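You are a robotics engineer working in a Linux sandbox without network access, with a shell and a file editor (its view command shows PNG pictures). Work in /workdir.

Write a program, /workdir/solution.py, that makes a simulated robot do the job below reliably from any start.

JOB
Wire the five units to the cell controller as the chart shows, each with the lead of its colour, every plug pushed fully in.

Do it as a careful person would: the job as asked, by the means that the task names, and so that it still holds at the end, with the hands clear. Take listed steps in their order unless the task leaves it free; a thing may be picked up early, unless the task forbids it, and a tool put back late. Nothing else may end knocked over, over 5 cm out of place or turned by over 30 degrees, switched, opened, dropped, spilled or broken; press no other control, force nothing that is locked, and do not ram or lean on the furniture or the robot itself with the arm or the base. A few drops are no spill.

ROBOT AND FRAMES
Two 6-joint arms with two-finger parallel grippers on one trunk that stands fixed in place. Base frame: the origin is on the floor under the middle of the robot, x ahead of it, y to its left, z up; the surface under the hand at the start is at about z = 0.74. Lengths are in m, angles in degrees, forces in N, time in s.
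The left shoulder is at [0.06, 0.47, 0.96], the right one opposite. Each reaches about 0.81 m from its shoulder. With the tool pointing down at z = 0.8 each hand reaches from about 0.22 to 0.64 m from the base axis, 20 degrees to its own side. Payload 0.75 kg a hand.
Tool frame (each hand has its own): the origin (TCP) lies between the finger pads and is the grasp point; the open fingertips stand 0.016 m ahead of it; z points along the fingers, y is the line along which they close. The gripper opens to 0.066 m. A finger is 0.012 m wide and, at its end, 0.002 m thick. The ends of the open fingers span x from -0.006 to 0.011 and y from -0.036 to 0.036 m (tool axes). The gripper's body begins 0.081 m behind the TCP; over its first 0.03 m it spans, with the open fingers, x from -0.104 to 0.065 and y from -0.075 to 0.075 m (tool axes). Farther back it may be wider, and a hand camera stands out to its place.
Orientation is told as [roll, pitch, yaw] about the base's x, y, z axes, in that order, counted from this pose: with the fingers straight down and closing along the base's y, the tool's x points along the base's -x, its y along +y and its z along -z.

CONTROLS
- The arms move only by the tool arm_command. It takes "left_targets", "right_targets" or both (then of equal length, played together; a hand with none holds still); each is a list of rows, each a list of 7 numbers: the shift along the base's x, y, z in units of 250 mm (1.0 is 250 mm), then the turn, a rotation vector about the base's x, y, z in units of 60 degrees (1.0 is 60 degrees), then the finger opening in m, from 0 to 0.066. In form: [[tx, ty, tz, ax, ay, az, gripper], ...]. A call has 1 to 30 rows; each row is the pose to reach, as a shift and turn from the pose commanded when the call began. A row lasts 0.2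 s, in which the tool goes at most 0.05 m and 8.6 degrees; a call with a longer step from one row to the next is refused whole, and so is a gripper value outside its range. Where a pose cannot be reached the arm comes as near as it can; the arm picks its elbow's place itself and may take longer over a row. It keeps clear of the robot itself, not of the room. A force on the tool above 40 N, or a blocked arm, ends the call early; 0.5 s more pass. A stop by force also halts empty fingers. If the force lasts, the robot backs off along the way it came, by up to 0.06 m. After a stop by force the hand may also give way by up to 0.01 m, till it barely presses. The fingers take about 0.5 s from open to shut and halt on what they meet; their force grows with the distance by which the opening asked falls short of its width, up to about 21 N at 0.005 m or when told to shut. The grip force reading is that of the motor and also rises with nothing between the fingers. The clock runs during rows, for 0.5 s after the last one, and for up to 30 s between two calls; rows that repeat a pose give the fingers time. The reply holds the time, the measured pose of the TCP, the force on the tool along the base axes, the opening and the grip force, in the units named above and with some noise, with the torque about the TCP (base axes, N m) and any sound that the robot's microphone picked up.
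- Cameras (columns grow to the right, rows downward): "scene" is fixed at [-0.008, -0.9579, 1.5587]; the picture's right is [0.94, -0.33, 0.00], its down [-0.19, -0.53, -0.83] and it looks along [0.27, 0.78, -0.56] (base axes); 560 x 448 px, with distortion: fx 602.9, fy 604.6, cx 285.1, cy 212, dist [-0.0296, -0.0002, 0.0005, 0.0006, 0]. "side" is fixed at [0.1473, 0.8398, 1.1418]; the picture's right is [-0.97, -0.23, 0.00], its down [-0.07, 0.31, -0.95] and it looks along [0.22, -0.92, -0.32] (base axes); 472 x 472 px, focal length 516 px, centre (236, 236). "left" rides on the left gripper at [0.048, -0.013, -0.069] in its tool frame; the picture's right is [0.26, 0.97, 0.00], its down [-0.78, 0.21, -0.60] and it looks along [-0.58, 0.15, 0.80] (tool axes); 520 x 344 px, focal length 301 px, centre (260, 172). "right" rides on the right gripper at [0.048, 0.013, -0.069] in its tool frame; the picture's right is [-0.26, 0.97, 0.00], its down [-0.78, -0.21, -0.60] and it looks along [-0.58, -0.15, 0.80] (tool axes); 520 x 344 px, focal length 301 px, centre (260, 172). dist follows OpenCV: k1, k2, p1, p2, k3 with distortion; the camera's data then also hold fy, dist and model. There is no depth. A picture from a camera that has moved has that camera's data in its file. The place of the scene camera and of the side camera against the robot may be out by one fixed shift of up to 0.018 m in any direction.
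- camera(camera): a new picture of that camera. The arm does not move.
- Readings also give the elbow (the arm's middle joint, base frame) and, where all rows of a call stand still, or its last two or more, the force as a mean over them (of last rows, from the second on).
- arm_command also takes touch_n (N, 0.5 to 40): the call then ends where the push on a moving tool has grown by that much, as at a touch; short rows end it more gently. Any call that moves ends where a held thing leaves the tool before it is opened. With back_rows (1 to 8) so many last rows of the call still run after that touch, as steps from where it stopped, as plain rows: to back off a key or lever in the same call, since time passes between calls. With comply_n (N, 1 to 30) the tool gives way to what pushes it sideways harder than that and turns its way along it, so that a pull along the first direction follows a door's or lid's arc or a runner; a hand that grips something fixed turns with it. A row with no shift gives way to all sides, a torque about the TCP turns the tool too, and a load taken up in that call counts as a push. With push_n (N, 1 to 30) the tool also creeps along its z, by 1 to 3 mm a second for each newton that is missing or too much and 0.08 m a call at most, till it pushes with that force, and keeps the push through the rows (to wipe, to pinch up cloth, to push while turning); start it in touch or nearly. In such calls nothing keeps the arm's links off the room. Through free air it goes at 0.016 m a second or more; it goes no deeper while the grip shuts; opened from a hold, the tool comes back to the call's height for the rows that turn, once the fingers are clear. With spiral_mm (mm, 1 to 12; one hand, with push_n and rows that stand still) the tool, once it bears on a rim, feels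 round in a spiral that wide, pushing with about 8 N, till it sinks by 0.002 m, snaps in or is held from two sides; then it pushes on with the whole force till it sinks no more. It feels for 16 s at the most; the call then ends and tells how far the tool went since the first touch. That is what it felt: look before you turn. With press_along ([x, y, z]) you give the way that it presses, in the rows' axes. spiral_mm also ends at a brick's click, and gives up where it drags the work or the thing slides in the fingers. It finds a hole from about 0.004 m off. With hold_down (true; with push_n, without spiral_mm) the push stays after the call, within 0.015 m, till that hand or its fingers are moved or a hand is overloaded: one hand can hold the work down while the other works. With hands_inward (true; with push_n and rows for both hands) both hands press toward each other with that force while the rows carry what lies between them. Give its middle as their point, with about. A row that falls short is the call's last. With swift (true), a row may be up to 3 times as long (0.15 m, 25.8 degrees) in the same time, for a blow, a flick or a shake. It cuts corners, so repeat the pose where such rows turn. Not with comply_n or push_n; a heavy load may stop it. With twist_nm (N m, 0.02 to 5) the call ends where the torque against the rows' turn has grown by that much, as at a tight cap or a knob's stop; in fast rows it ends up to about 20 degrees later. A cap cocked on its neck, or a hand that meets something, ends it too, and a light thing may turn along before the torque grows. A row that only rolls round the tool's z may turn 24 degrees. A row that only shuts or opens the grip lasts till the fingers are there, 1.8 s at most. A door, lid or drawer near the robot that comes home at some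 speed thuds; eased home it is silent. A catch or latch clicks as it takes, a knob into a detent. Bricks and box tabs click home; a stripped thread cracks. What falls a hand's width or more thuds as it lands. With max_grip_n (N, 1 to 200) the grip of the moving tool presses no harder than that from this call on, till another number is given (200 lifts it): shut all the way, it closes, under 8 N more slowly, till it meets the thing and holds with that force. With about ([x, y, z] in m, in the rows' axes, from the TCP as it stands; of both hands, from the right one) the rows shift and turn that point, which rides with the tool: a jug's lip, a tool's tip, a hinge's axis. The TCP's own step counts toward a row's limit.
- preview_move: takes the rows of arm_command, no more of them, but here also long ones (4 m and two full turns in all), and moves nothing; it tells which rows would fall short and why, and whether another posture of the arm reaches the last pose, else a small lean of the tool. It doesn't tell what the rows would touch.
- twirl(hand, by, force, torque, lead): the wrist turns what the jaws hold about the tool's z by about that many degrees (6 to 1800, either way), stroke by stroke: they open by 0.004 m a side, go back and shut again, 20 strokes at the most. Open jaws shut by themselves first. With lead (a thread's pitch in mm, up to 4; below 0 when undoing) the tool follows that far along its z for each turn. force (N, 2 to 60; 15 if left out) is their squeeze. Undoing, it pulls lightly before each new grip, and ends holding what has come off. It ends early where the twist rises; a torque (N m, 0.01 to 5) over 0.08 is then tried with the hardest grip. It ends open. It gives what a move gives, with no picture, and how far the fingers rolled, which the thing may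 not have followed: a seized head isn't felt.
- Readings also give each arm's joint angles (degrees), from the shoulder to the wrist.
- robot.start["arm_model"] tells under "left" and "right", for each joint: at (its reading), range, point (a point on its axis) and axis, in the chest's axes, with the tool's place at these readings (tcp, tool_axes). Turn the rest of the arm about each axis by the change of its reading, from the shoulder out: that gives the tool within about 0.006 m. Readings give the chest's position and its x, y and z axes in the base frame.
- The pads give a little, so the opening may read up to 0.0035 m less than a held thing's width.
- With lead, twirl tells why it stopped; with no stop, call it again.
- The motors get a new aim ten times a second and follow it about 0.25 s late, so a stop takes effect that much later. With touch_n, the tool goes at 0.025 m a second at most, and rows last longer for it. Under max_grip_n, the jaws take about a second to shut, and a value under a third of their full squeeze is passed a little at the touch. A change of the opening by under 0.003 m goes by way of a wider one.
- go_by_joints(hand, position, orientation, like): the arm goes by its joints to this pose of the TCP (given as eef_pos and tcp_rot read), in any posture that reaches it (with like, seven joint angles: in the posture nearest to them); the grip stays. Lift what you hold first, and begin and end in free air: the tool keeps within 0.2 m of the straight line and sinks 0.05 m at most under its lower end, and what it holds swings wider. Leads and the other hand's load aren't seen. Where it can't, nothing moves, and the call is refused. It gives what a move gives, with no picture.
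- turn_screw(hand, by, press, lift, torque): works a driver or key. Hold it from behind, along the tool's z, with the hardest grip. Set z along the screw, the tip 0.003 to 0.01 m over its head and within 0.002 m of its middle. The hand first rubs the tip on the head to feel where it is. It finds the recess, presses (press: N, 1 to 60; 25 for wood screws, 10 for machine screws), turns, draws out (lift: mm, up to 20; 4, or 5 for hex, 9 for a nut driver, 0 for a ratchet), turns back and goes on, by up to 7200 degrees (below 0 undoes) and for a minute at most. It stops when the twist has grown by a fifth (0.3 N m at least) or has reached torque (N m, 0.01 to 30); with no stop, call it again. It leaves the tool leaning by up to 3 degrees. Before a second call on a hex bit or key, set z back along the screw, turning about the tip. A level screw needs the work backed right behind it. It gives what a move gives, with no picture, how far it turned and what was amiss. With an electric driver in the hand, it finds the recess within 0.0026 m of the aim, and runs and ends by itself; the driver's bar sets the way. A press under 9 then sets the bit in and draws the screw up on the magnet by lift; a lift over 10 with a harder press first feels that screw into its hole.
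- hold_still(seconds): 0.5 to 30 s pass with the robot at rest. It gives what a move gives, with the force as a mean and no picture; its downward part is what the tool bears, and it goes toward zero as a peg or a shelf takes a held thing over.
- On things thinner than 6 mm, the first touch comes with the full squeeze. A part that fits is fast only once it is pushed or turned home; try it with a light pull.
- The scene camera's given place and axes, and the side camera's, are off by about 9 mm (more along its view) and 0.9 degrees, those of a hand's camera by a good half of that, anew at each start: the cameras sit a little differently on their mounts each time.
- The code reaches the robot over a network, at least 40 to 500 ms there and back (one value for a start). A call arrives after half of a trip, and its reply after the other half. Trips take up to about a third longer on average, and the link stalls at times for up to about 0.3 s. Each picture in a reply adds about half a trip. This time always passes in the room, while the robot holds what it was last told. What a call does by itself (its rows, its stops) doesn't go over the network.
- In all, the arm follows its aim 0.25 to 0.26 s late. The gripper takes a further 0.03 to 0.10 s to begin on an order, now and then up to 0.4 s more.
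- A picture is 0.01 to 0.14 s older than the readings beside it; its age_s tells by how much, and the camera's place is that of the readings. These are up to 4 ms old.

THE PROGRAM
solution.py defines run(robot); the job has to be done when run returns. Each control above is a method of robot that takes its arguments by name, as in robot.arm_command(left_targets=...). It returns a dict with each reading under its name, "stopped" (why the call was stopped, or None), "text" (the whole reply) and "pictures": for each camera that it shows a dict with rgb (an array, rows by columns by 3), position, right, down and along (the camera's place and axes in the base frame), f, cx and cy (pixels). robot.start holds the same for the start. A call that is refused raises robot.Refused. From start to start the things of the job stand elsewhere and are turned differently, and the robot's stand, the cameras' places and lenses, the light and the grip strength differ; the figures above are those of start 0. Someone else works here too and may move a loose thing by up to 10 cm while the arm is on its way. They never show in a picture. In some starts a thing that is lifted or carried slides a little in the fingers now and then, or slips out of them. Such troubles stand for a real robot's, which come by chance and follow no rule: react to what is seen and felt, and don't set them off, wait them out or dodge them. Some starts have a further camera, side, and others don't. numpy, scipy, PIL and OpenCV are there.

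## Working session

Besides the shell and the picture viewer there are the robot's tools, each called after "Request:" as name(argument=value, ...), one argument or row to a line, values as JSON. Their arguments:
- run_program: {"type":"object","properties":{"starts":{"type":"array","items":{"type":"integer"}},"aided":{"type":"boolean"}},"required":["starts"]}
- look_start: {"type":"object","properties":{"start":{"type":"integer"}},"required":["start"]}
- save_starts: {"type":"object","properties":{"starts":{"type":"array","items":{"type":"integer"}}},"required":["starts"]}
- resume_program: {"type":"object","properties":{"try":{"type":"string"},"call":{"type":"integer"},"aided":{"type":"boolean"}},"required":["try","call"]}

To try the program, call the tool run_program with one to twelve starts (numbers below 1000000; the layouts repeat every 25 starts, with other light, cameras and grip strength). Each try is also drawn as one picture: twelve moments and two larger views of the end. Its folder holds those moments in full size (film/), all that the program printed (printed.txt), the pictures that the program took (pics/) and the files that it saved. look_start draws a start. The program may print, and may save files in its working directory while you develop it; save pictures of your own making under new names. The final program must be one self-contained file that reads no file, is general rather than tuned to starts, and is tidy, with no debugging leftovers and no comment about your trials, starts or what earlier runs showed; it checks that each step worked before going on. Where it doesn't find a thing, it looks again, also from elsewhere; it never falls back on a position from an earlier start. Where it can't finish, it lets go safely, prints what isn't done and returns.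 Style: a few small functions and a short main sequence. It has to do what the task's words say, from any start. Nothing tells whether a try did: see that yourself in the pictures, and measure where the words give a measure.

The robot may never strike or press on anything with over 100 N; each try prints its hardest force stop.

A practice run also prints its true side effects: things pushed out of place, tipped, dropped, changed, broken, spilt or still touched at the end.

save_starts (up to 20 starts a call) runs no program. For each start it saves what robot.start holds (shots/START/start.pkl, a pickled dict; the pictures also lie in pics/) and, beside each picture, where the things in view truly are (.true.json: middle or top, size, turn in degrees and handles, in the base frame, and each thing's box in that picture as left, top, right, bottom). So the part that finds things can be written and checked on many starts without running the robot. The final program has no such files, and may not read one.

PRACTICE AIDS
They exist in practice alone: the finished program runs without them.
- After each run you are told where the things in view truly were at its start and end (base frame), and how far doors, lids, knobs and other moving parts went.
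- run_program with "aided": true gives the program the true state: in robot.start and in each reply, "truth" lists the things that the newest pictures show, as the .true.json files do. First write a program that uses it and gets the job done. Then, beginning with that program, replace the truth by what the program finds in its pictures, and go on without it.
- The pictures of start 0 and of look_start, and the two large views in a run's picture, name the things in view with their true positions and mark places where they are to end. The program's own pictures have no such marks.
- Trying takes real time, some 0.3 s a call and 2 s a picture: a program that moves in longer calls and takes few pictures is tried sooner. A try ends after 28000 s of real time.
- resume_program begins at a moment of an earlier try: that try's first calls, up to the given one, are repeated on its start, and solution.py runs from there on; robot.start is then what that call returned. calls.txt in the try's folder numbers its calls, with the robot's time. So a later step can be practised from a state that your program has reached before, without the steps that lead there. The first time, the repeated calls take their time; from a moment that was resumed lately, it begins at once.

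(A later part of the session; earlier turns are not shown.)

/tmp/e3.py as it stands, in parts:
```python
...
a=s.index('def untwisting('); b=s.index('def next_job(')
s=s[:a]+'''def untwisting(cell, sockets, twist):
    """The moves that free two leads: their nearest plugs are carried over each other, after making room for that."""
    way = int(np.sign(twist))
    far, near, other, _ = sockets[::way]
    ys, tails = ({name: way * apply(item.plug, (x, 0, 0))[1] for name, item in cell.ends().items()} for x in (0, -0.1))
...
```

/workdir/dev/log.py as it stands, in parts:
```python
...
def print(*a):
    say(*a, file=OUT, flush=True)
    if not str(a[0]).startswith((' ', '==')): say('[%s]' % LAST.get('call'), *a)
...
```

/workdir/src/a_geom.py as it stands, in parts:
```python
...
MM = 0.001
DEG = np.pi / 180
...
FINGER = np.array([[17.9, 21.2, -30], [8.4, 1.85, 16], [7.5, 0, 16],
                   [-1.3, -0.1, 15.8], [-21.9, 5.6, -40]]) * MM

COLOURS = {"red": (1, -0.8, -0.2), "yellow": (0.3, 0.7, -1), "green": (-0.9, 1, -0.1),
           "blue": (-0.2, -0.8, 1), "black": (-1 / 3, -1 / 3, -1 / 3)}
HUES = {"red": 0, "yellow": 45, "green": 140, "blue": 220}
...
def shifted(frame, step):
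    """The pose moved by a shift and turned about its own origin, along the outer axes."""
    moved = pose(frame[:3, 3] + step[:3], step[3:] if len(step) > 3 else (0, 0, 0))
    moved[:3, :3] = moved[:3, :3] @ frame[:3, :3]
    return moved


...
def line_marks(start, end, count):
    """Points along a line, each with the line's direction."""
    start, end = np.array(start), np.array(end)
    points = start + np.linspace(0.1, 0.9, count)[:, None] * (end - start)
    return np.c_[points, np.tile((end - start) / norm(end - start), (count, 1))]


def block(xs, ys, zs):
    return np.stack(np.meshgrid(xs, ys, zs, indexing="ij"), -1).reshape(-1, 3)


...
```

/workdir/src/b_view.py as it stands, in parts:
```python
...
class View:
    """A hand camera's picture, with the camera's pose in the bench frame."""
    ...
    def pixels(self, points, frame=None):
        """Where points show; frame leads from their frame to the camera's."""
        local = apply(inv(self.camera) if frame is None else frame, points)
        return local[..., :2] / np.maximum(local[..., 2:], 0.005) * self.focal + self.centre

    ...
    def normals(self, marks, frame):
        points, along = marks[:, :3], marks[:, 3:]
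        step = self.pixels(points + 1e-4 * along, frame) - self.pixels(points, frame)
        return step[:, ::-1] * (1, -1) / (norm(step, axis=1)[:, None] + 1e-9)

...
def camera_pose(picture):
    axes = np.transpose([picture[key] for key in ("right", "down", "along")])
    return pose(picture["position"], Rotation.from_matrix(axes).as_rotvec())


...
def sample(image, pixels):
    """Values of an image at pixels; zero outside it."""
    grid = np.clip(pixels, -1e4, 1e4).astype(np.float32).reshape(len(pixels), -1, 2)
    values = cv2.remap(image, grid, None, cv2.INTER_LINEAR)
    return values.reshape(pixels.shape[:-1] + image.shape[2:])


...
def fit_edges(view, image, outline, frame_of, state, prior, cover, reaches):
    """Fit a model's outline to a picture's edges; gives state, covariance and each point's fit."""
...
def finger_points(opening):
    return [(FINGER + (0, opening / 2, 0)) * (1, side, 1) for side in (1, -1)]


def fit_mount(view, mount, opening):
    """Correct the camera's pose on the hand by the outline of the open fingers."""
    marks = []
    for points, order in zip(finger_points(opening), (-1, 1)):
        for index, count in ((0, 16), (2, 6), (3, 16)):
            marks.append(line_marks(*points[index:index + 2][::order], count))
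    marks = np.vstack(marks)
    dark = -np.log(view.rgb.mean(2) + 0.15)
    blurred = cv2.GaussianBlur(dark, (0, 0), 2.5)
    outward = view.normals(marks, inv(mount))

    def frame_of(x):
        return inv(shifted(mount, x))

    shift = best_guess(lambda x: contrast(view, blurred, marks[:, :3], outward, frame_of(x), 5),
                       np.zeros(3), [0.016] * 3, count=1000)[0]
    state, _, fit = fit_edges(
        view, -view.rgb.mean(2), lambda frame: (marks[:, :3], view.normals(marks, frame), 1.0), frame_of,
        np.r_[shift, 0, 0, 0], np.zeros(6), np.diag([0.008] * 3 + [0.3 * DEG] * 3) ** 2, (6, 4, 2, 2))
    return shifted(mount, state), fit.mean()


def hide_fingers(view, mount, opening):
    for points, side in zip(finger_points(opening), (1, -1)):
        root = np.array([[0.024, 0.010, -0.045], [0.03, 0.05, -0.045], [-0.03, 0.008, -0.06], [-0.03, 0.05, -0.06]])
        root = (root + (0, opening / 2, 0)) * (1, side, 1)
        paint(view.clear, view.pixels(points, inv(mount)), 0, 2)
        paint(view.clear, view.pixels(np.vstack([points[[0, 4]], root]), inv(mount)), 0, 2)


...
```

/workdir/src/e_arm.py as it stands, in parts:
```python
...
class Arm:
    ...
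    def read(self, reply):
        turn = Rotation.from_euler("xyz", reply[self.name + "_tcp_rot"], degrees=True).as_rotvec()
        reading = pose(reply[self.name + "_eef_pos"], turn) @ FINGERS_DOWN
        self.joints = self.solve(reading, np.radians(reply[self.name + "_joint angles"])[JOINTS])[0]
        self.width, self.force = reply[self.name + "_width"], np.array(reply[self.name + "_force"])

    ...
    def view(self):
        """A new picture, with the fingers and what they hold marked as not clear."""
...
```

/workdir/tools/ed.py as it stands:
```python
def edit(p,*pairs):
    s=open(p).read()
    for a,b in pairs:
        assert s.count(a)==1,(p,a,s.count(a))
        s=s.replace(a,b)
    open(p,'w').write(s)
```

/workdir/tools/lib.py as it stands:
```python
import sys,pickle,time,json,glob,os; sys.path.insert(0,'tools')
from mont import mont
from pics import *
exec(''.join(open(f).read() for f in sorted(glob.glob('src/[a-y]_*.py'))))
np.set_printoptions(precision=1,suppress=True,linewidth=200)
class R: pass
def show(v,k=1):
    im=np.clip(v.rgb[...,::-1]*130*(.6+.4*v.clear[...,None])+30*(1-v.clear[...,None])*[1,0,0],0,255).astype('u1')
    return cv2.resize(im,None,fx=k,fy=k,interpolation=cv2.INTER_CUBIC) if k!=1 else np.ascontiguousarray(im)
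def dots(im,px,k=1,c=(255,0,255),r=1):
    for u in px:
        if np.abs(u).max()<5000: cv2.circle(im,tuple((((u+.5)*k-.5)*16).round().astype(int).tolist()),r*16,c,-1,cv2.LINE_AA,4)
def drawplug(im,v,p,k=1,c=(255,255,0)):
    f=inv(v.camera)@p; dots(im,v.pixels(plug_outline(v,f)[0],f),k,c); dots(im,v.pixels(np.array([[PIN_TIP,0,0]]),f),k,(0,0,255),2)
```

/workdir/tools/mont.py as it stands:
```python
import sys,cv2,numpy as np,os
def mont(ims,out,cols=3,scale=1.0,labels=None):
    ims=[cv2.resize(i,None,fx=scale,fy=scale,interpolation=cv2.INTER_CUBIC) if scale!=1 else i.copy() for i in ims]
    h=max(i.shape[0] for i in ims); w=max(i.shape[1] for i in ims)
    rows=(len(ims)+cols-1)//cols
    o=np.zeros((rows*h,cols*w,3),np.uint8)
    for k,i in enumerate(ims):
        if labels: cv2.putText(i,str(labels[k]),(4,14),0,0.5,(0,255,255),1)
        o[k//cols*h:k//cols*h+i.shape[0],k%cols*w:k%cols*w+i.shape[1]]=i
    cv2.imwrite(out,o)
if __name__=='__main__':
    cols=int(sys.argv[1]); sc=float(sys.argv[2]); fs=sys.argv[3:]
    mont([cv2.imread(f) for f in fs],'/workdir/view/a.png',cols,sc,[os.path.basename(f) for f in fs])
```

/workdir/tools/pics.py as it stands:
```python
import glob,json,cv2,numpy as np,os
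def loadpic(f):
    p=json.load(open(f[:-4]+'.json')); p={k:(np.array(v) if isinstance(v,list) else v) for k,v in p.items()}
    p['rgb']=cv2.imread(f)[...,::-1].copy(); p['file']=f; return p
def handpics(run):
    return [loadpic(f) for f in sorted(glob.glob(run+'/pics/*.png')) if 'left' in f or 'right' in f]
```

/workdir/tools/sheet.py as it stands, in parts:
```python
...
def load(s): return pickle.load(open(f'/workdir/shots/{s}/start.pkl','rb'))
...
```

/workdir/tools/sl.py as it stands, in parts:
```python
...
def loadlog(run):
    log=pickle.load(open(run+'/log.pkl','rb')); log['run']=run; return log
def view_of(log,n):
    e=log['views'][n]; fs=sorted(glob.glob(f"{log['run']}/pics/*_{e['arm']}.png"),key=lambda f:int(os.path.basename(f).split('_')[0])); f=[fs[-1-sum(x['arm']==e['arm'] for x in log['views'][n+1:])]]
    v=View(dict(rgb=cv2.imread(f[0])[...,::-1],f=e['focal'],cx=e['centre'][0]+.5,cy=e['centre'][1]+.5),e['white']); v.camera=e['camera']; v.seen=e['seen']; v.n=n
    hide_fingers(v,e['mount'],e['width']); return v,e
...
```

```bash
cd /workdir && grep -v "survey" runs/031_start319/log.txt | sed -n 1,135p | cut -c1-170
```

```text
     move r   [ 4.2  1.7 -3.6  0.2  0.4 -0.1] q [96.  7. 83. 18.] F [9.1 9.4 1.8]
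== first_fit t=3 call 1 left 6
     move l   [-1.  -0.3 -0.8  0.2  0.6 -0.4] q [112. -20.  43.  44.] F [ 4.8 -8.6  1.1]
 look 0 l call 3 seen 6 corr [ 3.1 11.3  0.9 -1.9  0.8 -1.4] w 65.8
     move l   [ 0.4  2.4 -0.7 -0.2  0.1  0.5] q [110. -12.  51.  35.] F [ 1.  -2.4 -7.9]
 look 1 l call 5 seen 5 corr [ 0.3  0.3 -0.6  0.2 -0.2  0.1] w 65.8
     move l   [0.9 0.2 0.6 0.2 0.2 0. ] q [106.  -6.  61.  27.] F [ 0.1 -1.7 -8.8]
 look 2 l call 7 seen 5 corr [ 0.3 -0.1  0.1  0.   0.   0. ] w 65.8
     move l   [-1.5 -0.   1.1 -0.1 -0.2  0.6] q [102.  -3.  70.  23.] F [ 1.8 -2.4 -7.5]
 look 3 l call 9 seen 4 corr [ 0.  -0.   0.3 -0.   0.   0. ] w 65.8
     move l   [ 0.8 -1.2 -0.7 -0.   0.1  0.3] q [96.  1. 80. 18.] F [ 0.8 -2.  -7.8]
 look 4 l call 11 seen 4 corr [0.2 0.2 0.3 0.  0.  0. ] w 65.8
== first_fit t=12 call 11 right -6
     move r   [-2.8 -1.   1.6  0.2  0.1  0.2] q [111. -21.  40.  44.] F [2.4 2.8 2.6]
 look 5 r call 13 seen 5 corr [ 11.5  -4.1 -12.5   1.3   0.7   1.4] w 65.9
     move r   [-1.8 -0.5  0.5 -0.1  0.2  0.3] q [109. -13.  50.  34.] F [ 0.3  2.  -7.9]
 look 6 r call 15 seen 6 corr [-1.1 -0.9 -1.4 -0.2  0.3 -0. ] w 65.9
     move r   [-1.2  0.1 -0.3 -0.  -0.3 -0.3] q [105.  -8.  61.  30.] F [-0.4  1.  -7.5]
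 look 7 r call 17 seen 5 corr [-1.  -1.  -1.5 -0.1  0.2 -0.1] w 65.9
     move r   [ 1.6  2.4  1.3  0.1  0.2 -0.1] q [100.  -4.  72.  25.] F [ 1.8  3.4 -7. ]
 look 8 r call 19 seen 5 corr [-0.9 -0.7 -1.1 -0.1  0.1 -0. ] w 65.9
     move r   [ 2.   0.   2.5  0.1 -0.1 -0.3] q [95. -2. 82. 22.] F [-0.4  0.7 -7.1]
 look 9 r call 21 seen 3 corr [-0.7 -0.8 -0.7 -0.1  0.1 -0. ] w 65.9
== read_chart t=22 call 21
     move r   [ 0.  -1.5 -2.7 -0.6  0.1  0.8] q [ 91. -36.  59.  49.] F [-3.8 -9.8 -4.5]
     move r   [-0.3  0.2  2.2 -0.  -0.5 -0.9] q [94.  2. 86. 21.] F [2.5 2.6 2. ]
     move l   [-1.   0.5 -1.2  0.6 -0.1 -1.1] q [ 93. -29.  58.  43.] F [-2.4  5.8 -3.8]
== find_links t=32 call 26
     move l   [ 3.4  2.8  1.9  0.2 -0.4  1.2] q [95.  5. 85. 17.] F [-1.1  0.  -1. ]
 look 12 l call 28 seen 5 corr [0.2 0.1 0.1 0.1 0.  0. ] w 65.8
     move r   [-0.7 -0.9  0.9 -0.1 -0.2  0.1] q [94.  2. 86. 20.] F [1.9 3.6 3.4]
 look 13 r call 30 seen 4 corr [-1.6  0.  -1.2  0.1  0.1  0.1] w 65.9
     move l   [ 1.9 -1.2 -0.   0.1  0.3  0.2] q [99. 22. 77.  1.] F [ 7.3 -4.9  5.3]
 look 14 l call 32 seen 6 corr [-0.6 -0.1 -0.  -0.1  0.1  0.1] w 65.8
     move l   [-0.7  0.5 -0.3  0.2  0.1  0.3] q [ 91.  19. 103.  16.] F [-3.8  2.8 -1.9]
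 look 15 l call 34 seen 6 corr [ 0.5 -0.2  0.4  0.   0.  -0. ] w 65.8
 twist 0 15 ['blue', 'red']
     move l   [ 0.8 -1.1 -0.8  0.4  0.7  0.1] q [96. 36. 95.  4.] F [ 4.2 -4.2  1.4]
 look 16 l call 36 seen 9 corr [-0.4 -0.3 -0.2 -0.   0.   0.1] w 65.8
 twist 0 16 ['red', 'black']
     move r   [-1.  -1.6  1.1 -0.1 -0.1 -0.8] q [95. 28. 96. 12.] F [3.2 2.6 3.2]
 look 17 r call 38 seen 0 corr [-0.2  1.   0.3  0.4 -0.2  0.2] w 65.9
 twist 0 17 ['black', 'yellow']
     move r   [-0.4 -1.7  0.9  0.5 -0.1  0.1] q [ 91.  14. 106.  19.] F [-3.8 -2.5 -3.5]
 look 18 r call 40 seen 0 corr [ 0.3 -1.4  1.  -0.3 -0.1 -0.2] w 65.9
 twist 0 18 ['yellow', 'green']
== next_job t=56 call 40
== order ['red', 'yellow', 'green', 'black', 'blue']
     move l   [ 1.7 -1.  -3.1  0.   0.2 -1.5] q [91. -6. 93. 24.] F [ 0.2  0.9 -3.9]
 look 19 l call 42 seen 2 corr [ 0.2  0.1  0.   0.1 -0.  -0.1] w 65.8
== job IN 1 0.425 loose red(-66 192 0) red(-66 122 0) yel(-103 -189 -39) yel(-58 -132 -37) gre(-151 -277 19) gre(-137 -344 20) blu(-81 245 -4) blu(-76 315 -2) bla(-72 -8 
== put_aside t=61 call 42 ('blue', [-76.0, 316.0, -2.0]) IN 1 24
     move l   [-1.2  0.5  0.5  0.4 -0.1 -0.1] q [ 85.  -9. 111.  30.] F [-5.4  4.3 -4.3]
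 look 20 l call 44 seen 2 corr [-0.3 -0.2  0.5 -0.   0.1 -0.1] w 65.8
== pick t=64 call 44 left ('blue', [-76.0, 316.0, -2.0]) 17 0
     move l   [-8.2  1.6 -1.5 -0.1  0.6 -0.8] q [117. -15.  29.  34.] F [ 1.6 -1.3  5.5]
 look 21 l call 46 seen 1 corr [ 0.   0.1 -0.3  0.   0.2 -0. ] w 31.8
   lying blue [-75.3 315.1   7.2  -0.4   0.8  -3.9] tip [-51.4 313.5   6.9] 0.89 d [ 0.8 -0.4 -0.3 -0.4  0.8 -1.6]
     grip 0.001  w 0.2
     move l   [-1.3  0.7 -2.5  0.1  0.5  0.3] q [110. -15.  27.  32.] F [-11.2   4.9   4.8]
     grip 0.032  w 31.8
 look 22 l call 50 seen 1 corr [ 0.1  0.1 -0.3 -0.  -0.  -0. ] w 31.8
   lying blue [-75.  315.2   7.   -1.    1.2  -4. ] tip [-51.  313.5   6.5] 0.87 d [ 0.4  0.1 -0.5 -1.1  1.2 -0.1]
     move l   [ 1.   0.1  1.4  0.  -0.4 -0.1] q [110. -17.  25.  33.] F [1.9 0.5 5. ]
     move l   [-0.6 -0.7 -0.3 -0.1  0.2  0.1] q [110. -16.  24.  33.] F [-7.7  3.2  5.9]
     grip 0.0 5 w 14.7
     grip 0.0  w 13.9
     move l   [ 2.8 -1.7  1.  -0.6 -0.6  0. ] q [113. -15.  27.  33.] F [ 9.8 -5.  -8.8]
 look 23 l call 56 seen 1 corr [ 0.2 -0.1  0.1 -0.   0.1 -0. ] w 13.9
   held blue [-88.5 315.2  43.8  -2.    2.   -3.4] tip [-64.5 313.7  42.9] 0.91 d [-0.5 -0.   0.3 -1.7  2.4  0.5]
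== set_down t=81 call 56 left blue [-150.   411.     7.5    0.     0.    25. ]
     move l   [ 0.5  2.2  2.8  0.8 -0.4 -0.3] q [131. -41.  26.  79.] F [ 1.9 -0.9  5.9]
 look 24 l call 58 seen 0 corr [0. 0. 0. 0. 0. 0.] w 13.9
   held blue [-149.3  413.8   40.1   -0.3   -0.4   24.7] tip [-127.5  423.9   40.2] 0.81 d [-0.1  0.1 -0.1 -0.9  0.3  0.1]
     move l   [-0.4 -0.2 -1.2  0.  -0.2  0. ] q [131. -49.  23.  88.] F [-7.3  4.   6.4]
     move l   [ 0.8 -0.6  0.9 -0.2  0.  -0.3] q [131. -49.  22.  88.] F [-11.    1.9  11.6]
     move l  0 [ 0.  -0.   0.1  0.   0.   0.5] q [131. -49.  22.  89.] F [-2.3  2.  -0.5]
     grip 0.026  w 25.9
     move l   [ 0.  -1.3  0.5 -0.1 -0.3  0.3] q [133. -42.  26.  84.] F [  9.8  -3.9 -10.1]
== next_job t=91 call 63
     move l   [-1.3 -4.7  2.5 -0.8  1.  -0.2] q [92.  2. 88. 20.] F [-6.5  5.6 -6.9]
 look 25 l call 65 seen 4 corr [ 0.1  0.2  0.7 -0.  -0.1  0. ] w 65.8
== job DOOR 0.3569849111927156 loose red(-67 192 0) red(-65 121 -1) yel(-103 -189 -39) yel(-58 -132 -37) gre(-151 -277 19) gre(-137 -344 20) blu(-81 245 -4) blu(-149 411 
== put_aside t=94 call 65 ('blue', [-81.0, 245.0, -5.0]) DOOR 20
     move l   [ 2.7 -1.1  1.4  0.   0.4 -0.3] q [ 86.  -3. 105.  26.] F [-8.2  6.2 -6.6]
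 look 26 l call 67 seen 2 corr [ 0.2 -0.1  0.1  0.   0.   0. ] w 65.8
== pick t=98 call 67 left ('blue', [-81.0, 245.0, -5.0]) 17 0
     move l   [-7.7  2.8 -9.6  0.5  1.  -0.8] q [109. -17.  33.  42.] F [ 1.4 -2.9  4.3]
 look 27 l call 69 seen 1 corr [-1.4  0.2  0.   0.2  0.  -0.1] w 32.1
   lying blue [-81.  245.7   7.4  -0.2   0.6  -3.9] tip [-57.  244.1   7.2] 0.90 d [ 0.4  0.4 -0.1 -0.2  0.6  0.9]
     grip 0.001  w 0.0
     move l   [ 0.1  1.9 -1.9 -0.1  0.   0.3] q [102. -17.  31.  42.] F [-9.9  7.9  3.7]
     grip 0.032  w 32.0
 look 28 l call 73 seen 0 corr [0. 0. 0. 0. 0. 0.] w 32.0
   lying blue [-80.8 245.5   7.3  -1.4   0.8  -4.2] tip [-56.9 243.8   7. ] 0.89 d [ 0.2 -0.2 -0.2 -1.4  0.8 -0.3]
     move l   [-1.  -0.2  0.9  0.2 -0.  -0.2] q [102. -18.  30.  42.] F [ 2.1 -1.1  5.9]
     move l   [-0.9 -0.3 -0.5  0.1  0.2 -0.3] q [102. -18.  29.  42.] F [-11.    6.4   8. ]
     grip 0.0 5 w 14.8
     grip 0.0  w 14.2
     move l   [-0.5 -0.1 -2.8 -0.2  0.4  0.4] q [105. -16.  33.  42.] F [ 0.2 -0.3 -9.2]
 look 29 l call 79 seen 0 corr [0. 0. 0. 0. 0. 0.] w 14.1
   held blue [-98.  246.8  40.6  -1.8   3.3  -3.6] tip [-74.1 245.3  39.3] 0.90 d [-1.  -0.   1.  -1.7  2.8  0.3]
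== set_down t=115 call 79 left blue [-90.  357.    7.5   0.    0.   25. ]
     move l   [ 2.2  0.9  4.7  0.1 -0.8 -0.1] q [114. -32.  33.  73.] F [ 1.5 -1.3  4.9]
 look 30 l call 81 seen 0 corr [0. 0. 0. 0. 0. 0.] w 14.2
   held blue [-88.  358.3  42.   -1.6  -0.9  25.1] tip [-66.2 368.4  42.2] 0.81 d [-0.   0.1 -0.  -1.5  0.2  0.2]
     move l   [ 0.2  0.5 -1.   0.  -0.  -0.2] q [113. -35.  32.  77.] F [-7.4  3.5  5.4]
     move l   [-0.3 -0.1  1.6  0.  -0.  -0.1] q [113. -36.  31.  78.] F [-8.9  5.8  7.8]
     move l  0 [ 0.7  0.4  0.4  0.1 -0.3  0. ] q [113. -36.  31.  78.] F [ 7.  -3.6 -1.8]
     grip 0.026  w 25.8
     move l   [ 0.5 -0.6 -1.7  0.3 -0.1  0.6] q [115. -34.  35.  78.] F [11.4 -5.1 -8.7]
== next_job t=124 call 86
     move l   [ 1.1 -1.5  3.1 -0.7  1.  -0.1] q [97. 14. 79.  8.] F [-2.9  2.8 -5.5]
 look 31 l call 88 seen 6 corr [ 0.3 -0.4 -0.2 -0.2 -0.1  0.1] w 66.1
== job 24 V None loose red(-67 192 0) red(-66 121 0) yel(-115 -190 -43) yel(-58 -132 -37) gre(-162 -278 22) gre(-138 -345 18) blu(-89 358 24) blu(-149 411 25) bla(-85 -12
== pick t=128 call 88 left ('red', [-66.0, 122.0, -1.0]) 24 0
     move l   [ -3.4   4.9 -10.    0.6   0.1  -1.3] q [ 88. -29.  41.  65.] F [-2.7  2.9  5.6]
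 look 32 l call 90 seen 1 corr [ 0.6 -0.  -0.6 -0.   0.  -0. ] w 32.4
   lying red [-65.5 122.6   7.3  -0.4   1.    1.1] tip [-41.6 123.    6.9] 0.94 d [ 0.9  0.7 -0.2 -0.4  1.   1.7]
     grip 0.001  w 0.2
     move l   [-1.8 -1.   1.   0.1 -0.1 -0. ] q [ 79. -28.  43.  65.] F [-11.3  12.7   4.6]
     grip 0.032  w 32.2
 look 33 l call 94 seen 1 corr [-0.1  0.2  0.2 -0.   0.  -0. ] w 32.2
   lying red [-65.4 122.7   7.    0.    0.9   1.3] tip [-41.4 123.3   6.6] 0.82 d [ 0.2  0.2 -0.5  0.   0.9  0.2]
     move l   [ 0.7 -0.8  1.2 -0.1 -0.  -0. ] q [ 79. -28.  42.  65.] F [-9.9  9.9  5. ]
     move l   [ 0.   0.6 -0.2 -0.  -0.1  0.2] q [ 79. -29.  41.  66.] F [ 0.  -0.2  4.9]
     grip 0.0 5 w 14.4
     grip 0.0  w 14.2
     move l   [-0.9 -1.9 -4.4  0.2  0.5  0.1] q [ 82. -27.  44.  66.] F [-0.1  0.9 -8.2]
 look 34 l call 100 seen 1 corr [-0.1 -0.1  0.  -0.   0.  -0.1] w 14.1
   held red [-83.3 120.7  38.7  -1.8   2.2   1.9] tip [-59.3 121.5  37.7] 0.86 d [-1.1 -0.1  0.5 -2.   1.7  0.6]
== plug_in t=146 call 100 left 24 V 24 0
     move l   [-0.2  0.8  2.3  0.1 -0.2 -0.1] q [ 80. -30.  45.  63.] F [-10.7  11.5   2.9]
 look 35 l call 102 seen 0 corr [ 0.3  0.1 -0.   0.  -0.   0.1] w 14.1
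   held red [-63.6 125.8  52.2  -0.4  -0.1  -0. ] tip [-39.6 125.7  52.2] 0.89 d [-0.1 -0.   0.1 -0.5  0.1 -0. ]
```

```bash
cd /workdir && cat tools/sl.py | head -30; python - <<'EOF'
import pickle,numpy as np,glob
np.set_printoptions(precision=1,suppress=True)
for f in sorted(glob.glob('runs/0[23]*/log.pkl')):
    try: L=pickle.load(open(f,'rb'))
    except: continue
    m={v['arm']:v['mount'][:3,3]*1000-(48,13*(1 if v['arm']=='right' else -1),-69) for v in L['views']}
    if m and (max(abs(x).max() for x in m.values())>8.5 or '319' in f): print(f[5:17],*m.values())
EOF
grep -n -A16 "== pick.*right" runs/031_start319/log.txt | head -40 | cut -c1-150; python tools/sl.py 031_start319 5-10
```

```text
# usage: sl.py run  n1 n2 a-b ... [-c] (crop) 
exec(open('tools/lib.py').read())
def loadlog(run):
    log=pickle.load(open(run+'/log.pkl','rb')); log['run']=run; return log
def view_of(log,n):
    e=log['views'][n]; fs=sorted(glob.glob(f"{log['run']}/pics/*_{e['arm']}.png"),key=lambda f:int(os.path.basename(f).split('_')[0])); f=[fs[-1-sum(x['arm']==e['arm'] for x in log['views'][n+1:])]]
    v=View(dict(rgb=cv2.imread(f[0])[...,::-1],f=e['focal'],cx=e['centre'][0]+.5,cy=e['centre'][1]+.5),e['white']); v.camera=e['camera']; v.seen=e['seen']; v.n=n
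    hide_fingers(v,e['mount'],e['width']); return v,e
if __name__=='__main__':
    run=glob.glob('runs/'+sys.argv[1]+'*')[0] if not os.path.isdir('runs/'+sys.argv[1]) else 'runs/'+sys.argv[1]
    log=loadlog(run); ns=[]; crop='-c' in sys.argv; raw='-r' in sys.argv
    for a in sys.argv[2:]:
        if a[0]!='-': p=a.split('-'); ns+=list(range(int(p[0]),min(int(p[-1])+1,len(log['views']))))
    ims=[]
    for n in ns:
        v,e=view_of(log,n); k=2 if crop else 1
        v.clear[:]=1; im=show(v,k)
        if not raw:
            m=equipment_marks(list(SOCKETS),v.camera[:3,3])[0][:,:3]; dots(im,v.pixels(m[::2]),k)
            for c,p,f,*_ in e["plugs"]: drawplug(im,v,p,k)
        ims.append(im[:480,360:680] if crop else im)
    mont(ims,'view/a.png',min(len(ims),6 if crop else 3),1,ns)
020_start123 [-8.2 -1.1  9.3] [ 2.6  0.6 -4.6]
020_start128 [ 1.8 -2.6 -9. ] [ 4.1  1.8 -4.6]
022_start161 [-1.6 -0.  -4.4] [  5.1  -0.2 -12.6]
022_start167 [-4.6  2.4  6.2] [ 8.2  2.9 -9.6]
023_start175 [ 2.1 -1.7 -9.3] [ 1.  -4.  -1.7]
023_start177 [1.5 4.1 1. ] [-10.4  -2.3   9.8]
023_start193 [ 6.6  2.5 -0.9] [ 3.7  1.3 -9.1]
024_start208 [-0.5  0.1  1.2] [-9.   5.6  7.1]
024_start215 [ 1.9  8.9 -6.8] [-7.4  3.2  8.7]
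024_start221 [ 2.1  1.1 -0.8] [  2.9   0.  -10.5]
024_start224 [  3.3  -0.2 -12.1] [ 3.   2.3 -6.3]
026_start235 [-10.4   1.2   6.6] [-5.3  4.1  5.2]
026_start238 [ 1.3 -1.2 -2. ] [8.9 2.9 0.7]
026_start240 [-0.4  0.5 -1.1] [  6.6   1.1 -10.7]
026_start246 [-0.8  3.3  8.9] [0.3 0.2 3. ]
027_start117 [ 4.6 -2.  -8.5] [ 0.7  2.4 -1.8]
027_start123 [-8.2 -1.1  9.3] [ 2.6  0.6 -4.6]
028_start251 [  2.7  -0.3 -13.9] [-1.3 -0.2  2.4]
028_start269 [-4.9 -1.8  2.4] [-7.2 -4.3 12.7]
028_start274 [ 4.6 -1.2 -2.9] [ 5.1  2.1 -9.7]
031_start306 [-10.6   2.2  14.3] [  6.1   0.3 -11.5]
031_start311 [-9.2  4.4  4.9] [ 4.3 -1.6 -3.7]
031_start313 [-8.5 -2.3  2.3] [ 1.4  6.7 -2. ]
031_start317 [0.9 0.3 2.5] [ 5.   2.7 -9. ]
031_start318 [ 8.6  0.2 -4.2] [ 4.3 -1.7  0.6]
031_start319 [-2.   0.3  3.4] [  5.2   2.9 -18. ]
243:== pick t=214 call 152 right ('yellow', [-71.0, -135.0, -36.0]) 24 0
244-     move r   [-3.1 -4.7 -2.9 -1.4  0.   1.5] q [ 83. -28.  62. 100.] F [ 0.4 -0.5  4.9]
245- look 49 r call 154 seen 0 corr [0. 0. 0. 0. 0. 0.] w 32.1
246-   lying yellow [ -56.  -125.     6.4   -0.7    6.7  -36.6] tip [ -36.8 -139.3    3.9] 0.88 d [ 6.3 16.5 -1.1 -2.7  6.  -0.5]
247-     grip 0.001  w 0.0
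248-     move r   [-2.7 -0.3 -1.7  0.1 -0.1 -0.1] q [ 77. -28.  60.  98.] F [-10.5 -10.2   4. ]
249-     grip 0.032  w 32.0
250- look 50 r call 158 seen 0 corr [0. 0. 0. 0. 0. 0.] w 32.0
251-   lying yellow [ -56.2 -124.6    7.1   -0.6    0.8  -38.2] tip [ -37.4 -139.4    6.9] 0.84 d [-0.5  0.2 -0.4 -0.8  0.5 -1.4]
252-     move r   [-0.7  0.3 -0.5 -0.2  0.3  0.3] q [ 75. -27.  61.  99.] F [-10.3 -11.6   4. ]
253-     move r   [ 0.8 -0.  -0.6  0.1  0.1 -0. ] q [ 75. -28.  60.  99.] F [-2.4 -3.1  4.7]
254-     grip 0.0 5 w 0.0
255-     grip 0.0  w 0.0
256-     move r  0 [ 0.1  0.  -0.   0.   0.  -0. ] q [ 75. -28.  60.  99.] F [-3.8 -4.8 -2.2]
257-     grip 0.032  w 32.1
258-     move r   [ 2.3 -1.5 -1.6 -0.5  0.2 -0.1] q [ 74. -27.  64.  99.] F [ 0.2 -1.1 -8.4]
259-Trying again: the yellow plug could not be gripped
--
288:== pick t=246 call 172 right ('yellow', [-71.0, -135.0, -36.0]) 24 1
289-     move r   [-4.2 -5.7 -3.  -1.5 -0.1  1.1] q [ 84. -28.  61. 100.] F [-3.8 -6.1  4.5]
290- look 54 r call 174 seen 0 corr [0. 0. 0. 0. 0. 0.] w 31.8
291-   lying yellow [ -56.8 -126.6    7.6   -0.1    0.1  -36.4] tip [ -37.5 -140.9    7.6] 0.86 d [ 6.6 14.6  0.1 -0.2  0.1 -0.6]
292-     grip 0.001  w 0.0
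293-     move r   [-0.2  3.1  0.7  0.  -0.5  0.3] q [ 75. -27.  60.  97.] F [-10.4 -11.8   4.5]
294-     grip 0.032  w 32.3
295- look 55 r call 178 seen 0 corr [0. 0. 0. 0. 0. 0.] w 32.3
296-   lying yellow [ -57.4 -126.1    7.    -0.5    0.7  -38.7] tip [ -38.7 -141.1    6.8] 0.76 d [-0.8  0.  -0.5 -0.7  0.5 -2.3]
297-     move r   [ 1.5  0.1 -0.1  0.   0.2  0.1] q [ 75. -26.  61.  98.] F [ 8.1  8.8 -5.6]
298-     move r   [ 1.2 -1.2 -0.8 -0.1  0.1 -0.1] q [ 75. -27.  61.  98.] F [12.2 12.9 -4.9]
299-     grip 0.0175  w 17.0
300-     move r   [-0.5 -0.3  0.2  0.   0.1 -0.1] q [ 76. -27.  60.  99.] F [-3.4 -4.9  3.2]
301-     move r   [ 0.8 -0.1  1.5 -0.1 -0.1 -0.1] q [ 75. -27.  60.  99.] F [ -9.2 -10.8   3.7]
302-     grip 0.0 5 w 0.0
303-     grip 0.0  w 0.0
304-     move r  0 [ 0.3  0.3 -0.   0.1 -0.1 -0.1] q [ 75. -27.  59.  99.] F [ 2.5  2.3 -1.5]
--
336:== pick t=281 call 195 right ('yellow', [-71.0, -135.0, -36.0]) 24 2
337-     move r   [-5.1 -5.3 -0.3 -1.5 -0.1  1.1] q [ 84. -27.  61.  99.] F [-2.3 -4.1  5.1]
338- look 59 r call 197 seen 1 corr [ -6.5 -10.6  -2.3  -0.2   1.   -0.6] w 32.0
339-   lying yellow [ -67.  -137.2    7.5   -0.1    0.1  -36.5] tip [ -47.7 -151.5    7.5] 0.87 d [ 4.4  0.2  0.  -0.1  0.  -0.4]
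```

View /workdir/view/a.png

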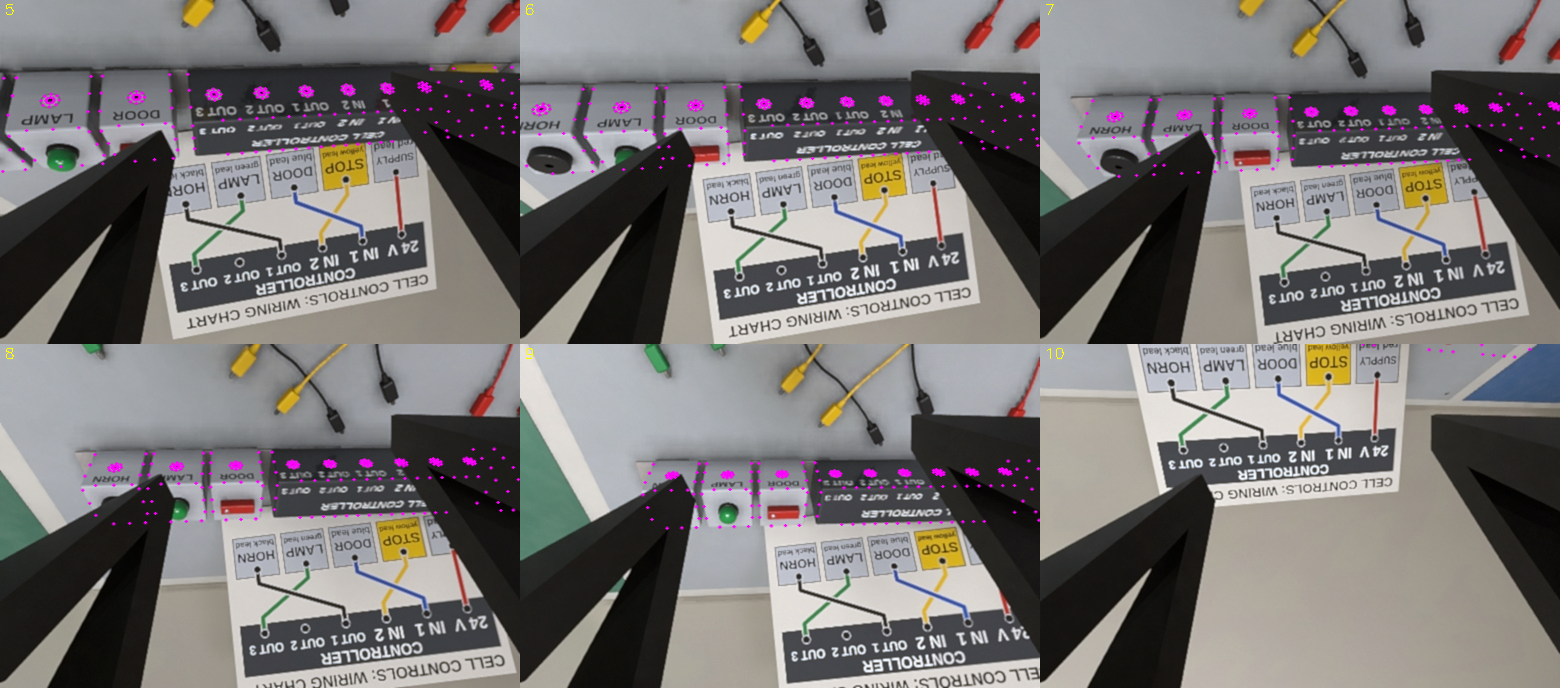

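```bash
cd /workdir && ls runs/031_start319/pics | head -8; cat tools/lib.py | head -40; cat > tools/mt.py <<'EOF'
exec(open('tools/sl.py').read().split("if __name__")[0])
import json
def given(arm):
    s=1 if arm=='right' else -1
    return camera_pose(dict(position=[.048,.013*s,-.069],right=[-.26*s,.97,0],down=[-.78,-.21*s,-.60],along=[-.58,-.15*s,.80]))
if __name__=='__main__':
    log=loadlog('runs/'+sys.argv[1]); arm=sys.argv[2]; ims=[];names=[]
    for e in [e for e in log['views'] if e['arm']==arm][:12]:
        v,_=view_of(log,e['n']); v.clear[:]=1
        g=e['mount'].copy(); g[:3,3]=given(arm)[:3,3]
        m,f=fit_mount(v,g,e['width']); print(e['n'],round(e['width']*1000),(m-g)[:3,3]*1000,round(f,2),'used',(e['mount']-g)[:3,3]*1000)
        im=show(v,1)
        for mm,c in ((e['mount'],(0,0,255)),(m,(0,255,0))):
            for p in finger_points(e['width']): cv2.polylines(im,[np.int32(v.pixels(p,inv(mm)))],False,c,1)
        ims.append(im);names.append(e['n'])
    mont(ims[::2],'view/a.png',3,1,names[::2])
EOF
python tools/mt.py 031_start319 right
```

```text
000_left.json
000_left.png
000_right.json
000_right.png
000_scene.json
000_scene.png
000_side.json
000_side.png
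import sys,pickle,time,json,glob,os; sys.path.insert(0,'tools')
from mont import mont
from pics import *
exec(''.join(open(f).read() for f in sorted(glob.glob('src/[a-y]_*.py'))))
np.set_printoptions(precision=1,suppress=True,linewidth=200)
class R: pass
def show(v,k=1):
    im=np.clip(v.rgb[...,::-1]*130*(.6+.4*v.clear[...,None])+30*(1-v.clear[...,None])*[1,0,0],0,255).astype('u1')
    return cv2.resize(im,None,fx=k,fy=k,interpolation=cv2.INTER_CUBIC) if k!=1 else np.ascontiguousarray(im)
def dots(im,px,k=1,c=(255,0,255),r=1):
    for u in px:
        if np.abs(u).max()<5000: cv2.circle(im,tuple((((u+.5)*k-.5)*16).round().astype(int).tolist()),r*16,c,-1,cv2.LINE_AA,4)
def drawplug(im,v,p,k=1,c=(255,255,0)):
    f=inv(v.camera)@p; dots(im,v.pixels(plug_outline(v,f)[0],f),k,c); dots(im,v.pixels(np.array([[PIN_TIP,0,0]]),f),k,(0,0,255),2)
5 66 [-5.1 -6.5  6.2] 0.87 used [  5.2   2.9 -18. ]
6 66 [-5.1 -6.6  6.1] 0.91 used [  5.2   2.9 -18. ]
7 66 [-5.2 -6.5  6.1] 0.9 used [  5.2   2.9 -18. ]
8 66 [-5.1 -6.5  6.1] 0.89 used [  5.2   2.9 -18. ]
9 66 [-5.2 -6.5  6.1] 0.97 used [  5.2   2.9 -18. ]
10 66 [-5.1 -6.5  6.1] 0.97 used [  5.2   2.9 -18. ]
13 66 [-5.1 -6.5  6.1] 0.91 used [  5.2   2.9 -18. ]
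17 66 [-5.1 -6.5  6.2] 0.98 used [  5.2   2.9 -18. ]
18 66 [-5.2 -6.5  6.2] 0.98 used [  5.2   2.9 -18. ]
47 66 [-5.1 -6.6  6.1] 0.96 used [  5.2   2.9 -18. ]
48 66 [ -1.7 -10.   -4.3] 0.64 used [  5.2   2.9 -18. ]
49 32 [-5.  -6.6  5.8] 0.77 used [  5.2   2.9 -18. ]
```

View /workdir/view/a.png

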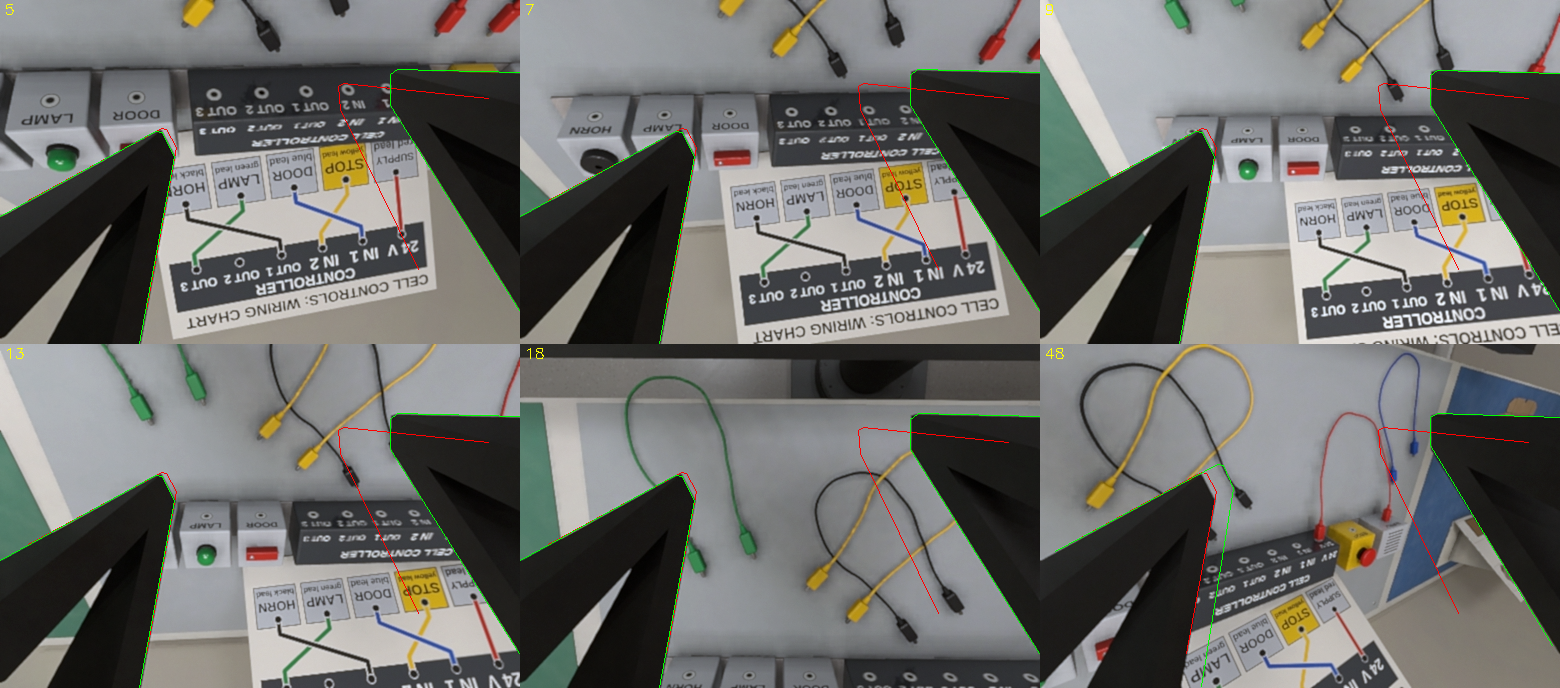

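```bash
cd /workdir && cat > /tmp/e.py <<'EOF'
exec(open('tools/ed.py').read())
s=open('src/b_view.py').read()
a=s.index('def fit_mount'); b=s.index('def hide_fingers')
s=s[:a]+'''def finger_marks(opening):
    return [np.vstack([line_marks(*points[index:index + 2][::order], count) for index, count in FINGER_EDGES])
            for points, order in zip(finger_points(opening), (-1, 1))]


def guess_mount(view, mount, opening):
    """The shift of the camera on the hand at which both fingers stand out best against what is behind them."""
    dark = cv2.GaussianBlur(-np.log(view.rgb.mean(2) + 0.15), (0, 0), 2.5)
    shifts, scores = block(*[np.linspace(-0.021, 0.021, 29)] * 3), []
    for marks in finger_marks(opening):
        pixels, outward = view.pixels(marks[:, :3] - shifts[:, None], inv(mount)), 5 * view.normals(marks, inv(mount))
        scores.append(np.clip(sample(dark, pixels - outward) - sample(dark, pixels + outward), -0.5, 0.5).mean(1))
    return shifts[(np.sum(scores, 0) + np.min(scores, 0)).argmax()]


def fit_mount(view, mount, opening):
    """The camera's pose on the hand by the outline of the open fingers, and the share of that which fits."""
    marks = np.vstack(finger_marks(opening))
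    state, _, fit = fit_edges(
        view, -view.rgb.mean(2), lambda frame: (marks[:, :3], view.normals(marks, frame), 1.0),
        lambda x: inv(shifted(mount, x)), np.r_[guess_mount(view, mount, opening), 0, 0, 0], np.zeros(6),
        np.diag([0.008] * 3 + [0.3 * DEG] * 3) ** 2, (6, 4, 2, 2))
    return shifted(mount, state), fit.mean()


'''+s[b:]
open('src/b_view.py','w').write(s)
edit('src/a_geom.py',('''[-21.9, 5.6, -40]]) * MM
''','''[-21.9, 5.6, -40]]) * MM
# The edges of that outline which are measured: the first corner of each, and a number of points.
FINGER_EDGES = ((0, 16), (2, 6), (3, 16))
'''))
EOF
python /tmp/e.py; ls shots | wc -l; cat > tools/mt2.py <<'EOF'
exec(open('tools/mt.py').read().split("if __name__=='__main__':\n    log")[0])
rows=[];t0=time.time();N=0
for f in sorted(glob.glob('runs/0*/log.pkl')):
    if f[5:8]<'028': continue
    log=loadlog(f[:-8])
    for arm in ('left','right'):
        es=[e for e in log['views'] if e['arm']==arm][:5]; e=es[0]
        g=e['mount'].copy(); g[:3,3]=given(arm)[:3,3]
        vs=[View(dict(rgb=cv2.imread(f[:-8]+'/pics/000_%s.png'%arm)[...,::-1],f=e['focal'],cx=e['centre'][0]+.5,cy=e['centre'][1]+.5),e['white'])]+[view_of(log,x['n'])[0] for x in es]
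        r=[]
        for v in vs:
            v.clear[:]=1; m,fit=fit_mount(v,g,.0659); r.append(np.r_[(m-g)[:3,3]*1000,fit]); N+=1
        r=np.array(r); med=np.median(r[:,:3],0); err=norm(r[:,:3]-med,axis=1)
        rows.append((f[5:17],arm,err,r[:,3],norm((e['mount']-g)[:3,3]*1000-med)))
print((time.time()-t0)/N)
E=np.array([r[2] for r in rows]);F=np.array([r[3] for r in rows])
np.set_printoptions(precision=2)
print(len(rows),'err max',E.max(0),'p90',np.percentile(E,90,axis=0),'fit min',F.min(0),'p10',np.percentile(F,10,axis=0),'med',np.median(F,0), 'best min',F.max(1).min())
for r in rows:
    if r[2].max()>.4 or r[4]>.5: print(*r)
EOF
python tools/mt2.py
```

```text
25
0.11102834564668161
72 err max [0.26 2.08 0.35 1.97 0.13 0.17] p90 [0.09 0.11 0.12 0.1  0.08 0.09] fit min [0.86 0.7  0.76 0.68 0.78 0.87] p10 [0.9  0.81 0.82 0.83 0.86 0.9 ] med [0.94 0.89 0.9  0.91 0.92 0.94] best min 0.8863460862652864
028_start251 left [0.16 0.07 0.03 0.36 0.03 0.03] [0.94 0.86 0.89 0.86 0.9  0.95] 0.8173941139118209
028_start255 right [0.02 0.08 0.05 0.04 0.03 0.02] [0.96 0.8  0.9  0.9  0.88 0.91] 0.5413250794284575
028_start262 right [0.02 0.05 0.05 0.09 0.02 0.05] [0.89 0.96 0.95 0.95 0.92 0.89] 0.5441849476129551
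028_start267 right [0.02 2.08 0.13 0.01 0.09 0.08] [0.94 0.7  0.8  0.88 0.93 0.92] 0.38254435926809255
028_start273 right [0.07 0.02 0.02 0.05 0.01 0.01] [0.94 0.88 0.91 0.9  0.9  0.93] 0.5646163361504971
029_start278 left [0.06 0.8  0.07 0.07 0.1  0.07] [0.95 0.77 0.89 0.9  0.87 0.94] 0.042985452550113656
029_start281 left [0.26 0.02 0.03 0.02 0.04 0.02] [0.89 0.89 0.88 0.9  0.94 0.89] 0.7614773900729997
029_start284 right [0.05 0.03 0.13 0.04 0.06 0.04] [0.97 0.92 0.84 0.9  0.91 0.97] 0.5092101417920092
029_start288 right [0.04 0.06 0.04 0.05 0.03 0.06] [0.92 0.89 0.88 0.88 0.9  0.96] 0.6420459897719764
029_start290 left [0.02 0.09 0.06 0.03 0.07 0.07] [0.96 0.87 0.91 0.92 0.97 0.97] 0.5107906121807891
029_start290 right [0.11 0.04 0.15 1.97 0.04 0.01] [0.94 0.92 0.88 0.68 0.92 0.94] 0.3414352202799373
029_start291 left [0.04 0.01 0.09 0.03 0.03 0.02] [0.97 0.91 0.91 0.94 0.92 0.98] 0.535317638188221
031_start311 right [0.03 0.04 0.03 0.17 0.05 0.1 ] [0.92 0.94 0.88 0.8  0.86 0.92] 0.8167821188181215
031_start312 right [0.05 0.08 0.03 0.02 0.03 0.06] [0.9  0.93 0.95 0.94 0.93 0.92] 0.668398287347411
031_start314 right [0.12 0.03 0.05 0.05 0.01 0.06] [0.94 0.9  0.82 0.85 0.89 0.95] 0.5552524495747599
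031_start316 left [0.03 0.03 0.01 0.03 0.04 0.02] [0.98 0.92 0.88 0.93 0.95 0.94] 0.5426768972180815
031_start317 right [0.02 0.17 0.06 0.04 0.03 0.11] [0.88 0.85 0.81 0.82 0.86 0.95] 0.686121825613354
031_start318 left [0.06 0.03 0.07 0.03 0.05 0.07] [0.9  0.94 0.96 0.95 0.95 0.9 ] 0.7570129891400397
031_start319 right [0.03 0.04 0.07 0.03 0.02 0.02] [0.96 0.86 0.92 0.9  0.89 0.97] 27.911839783702092
```

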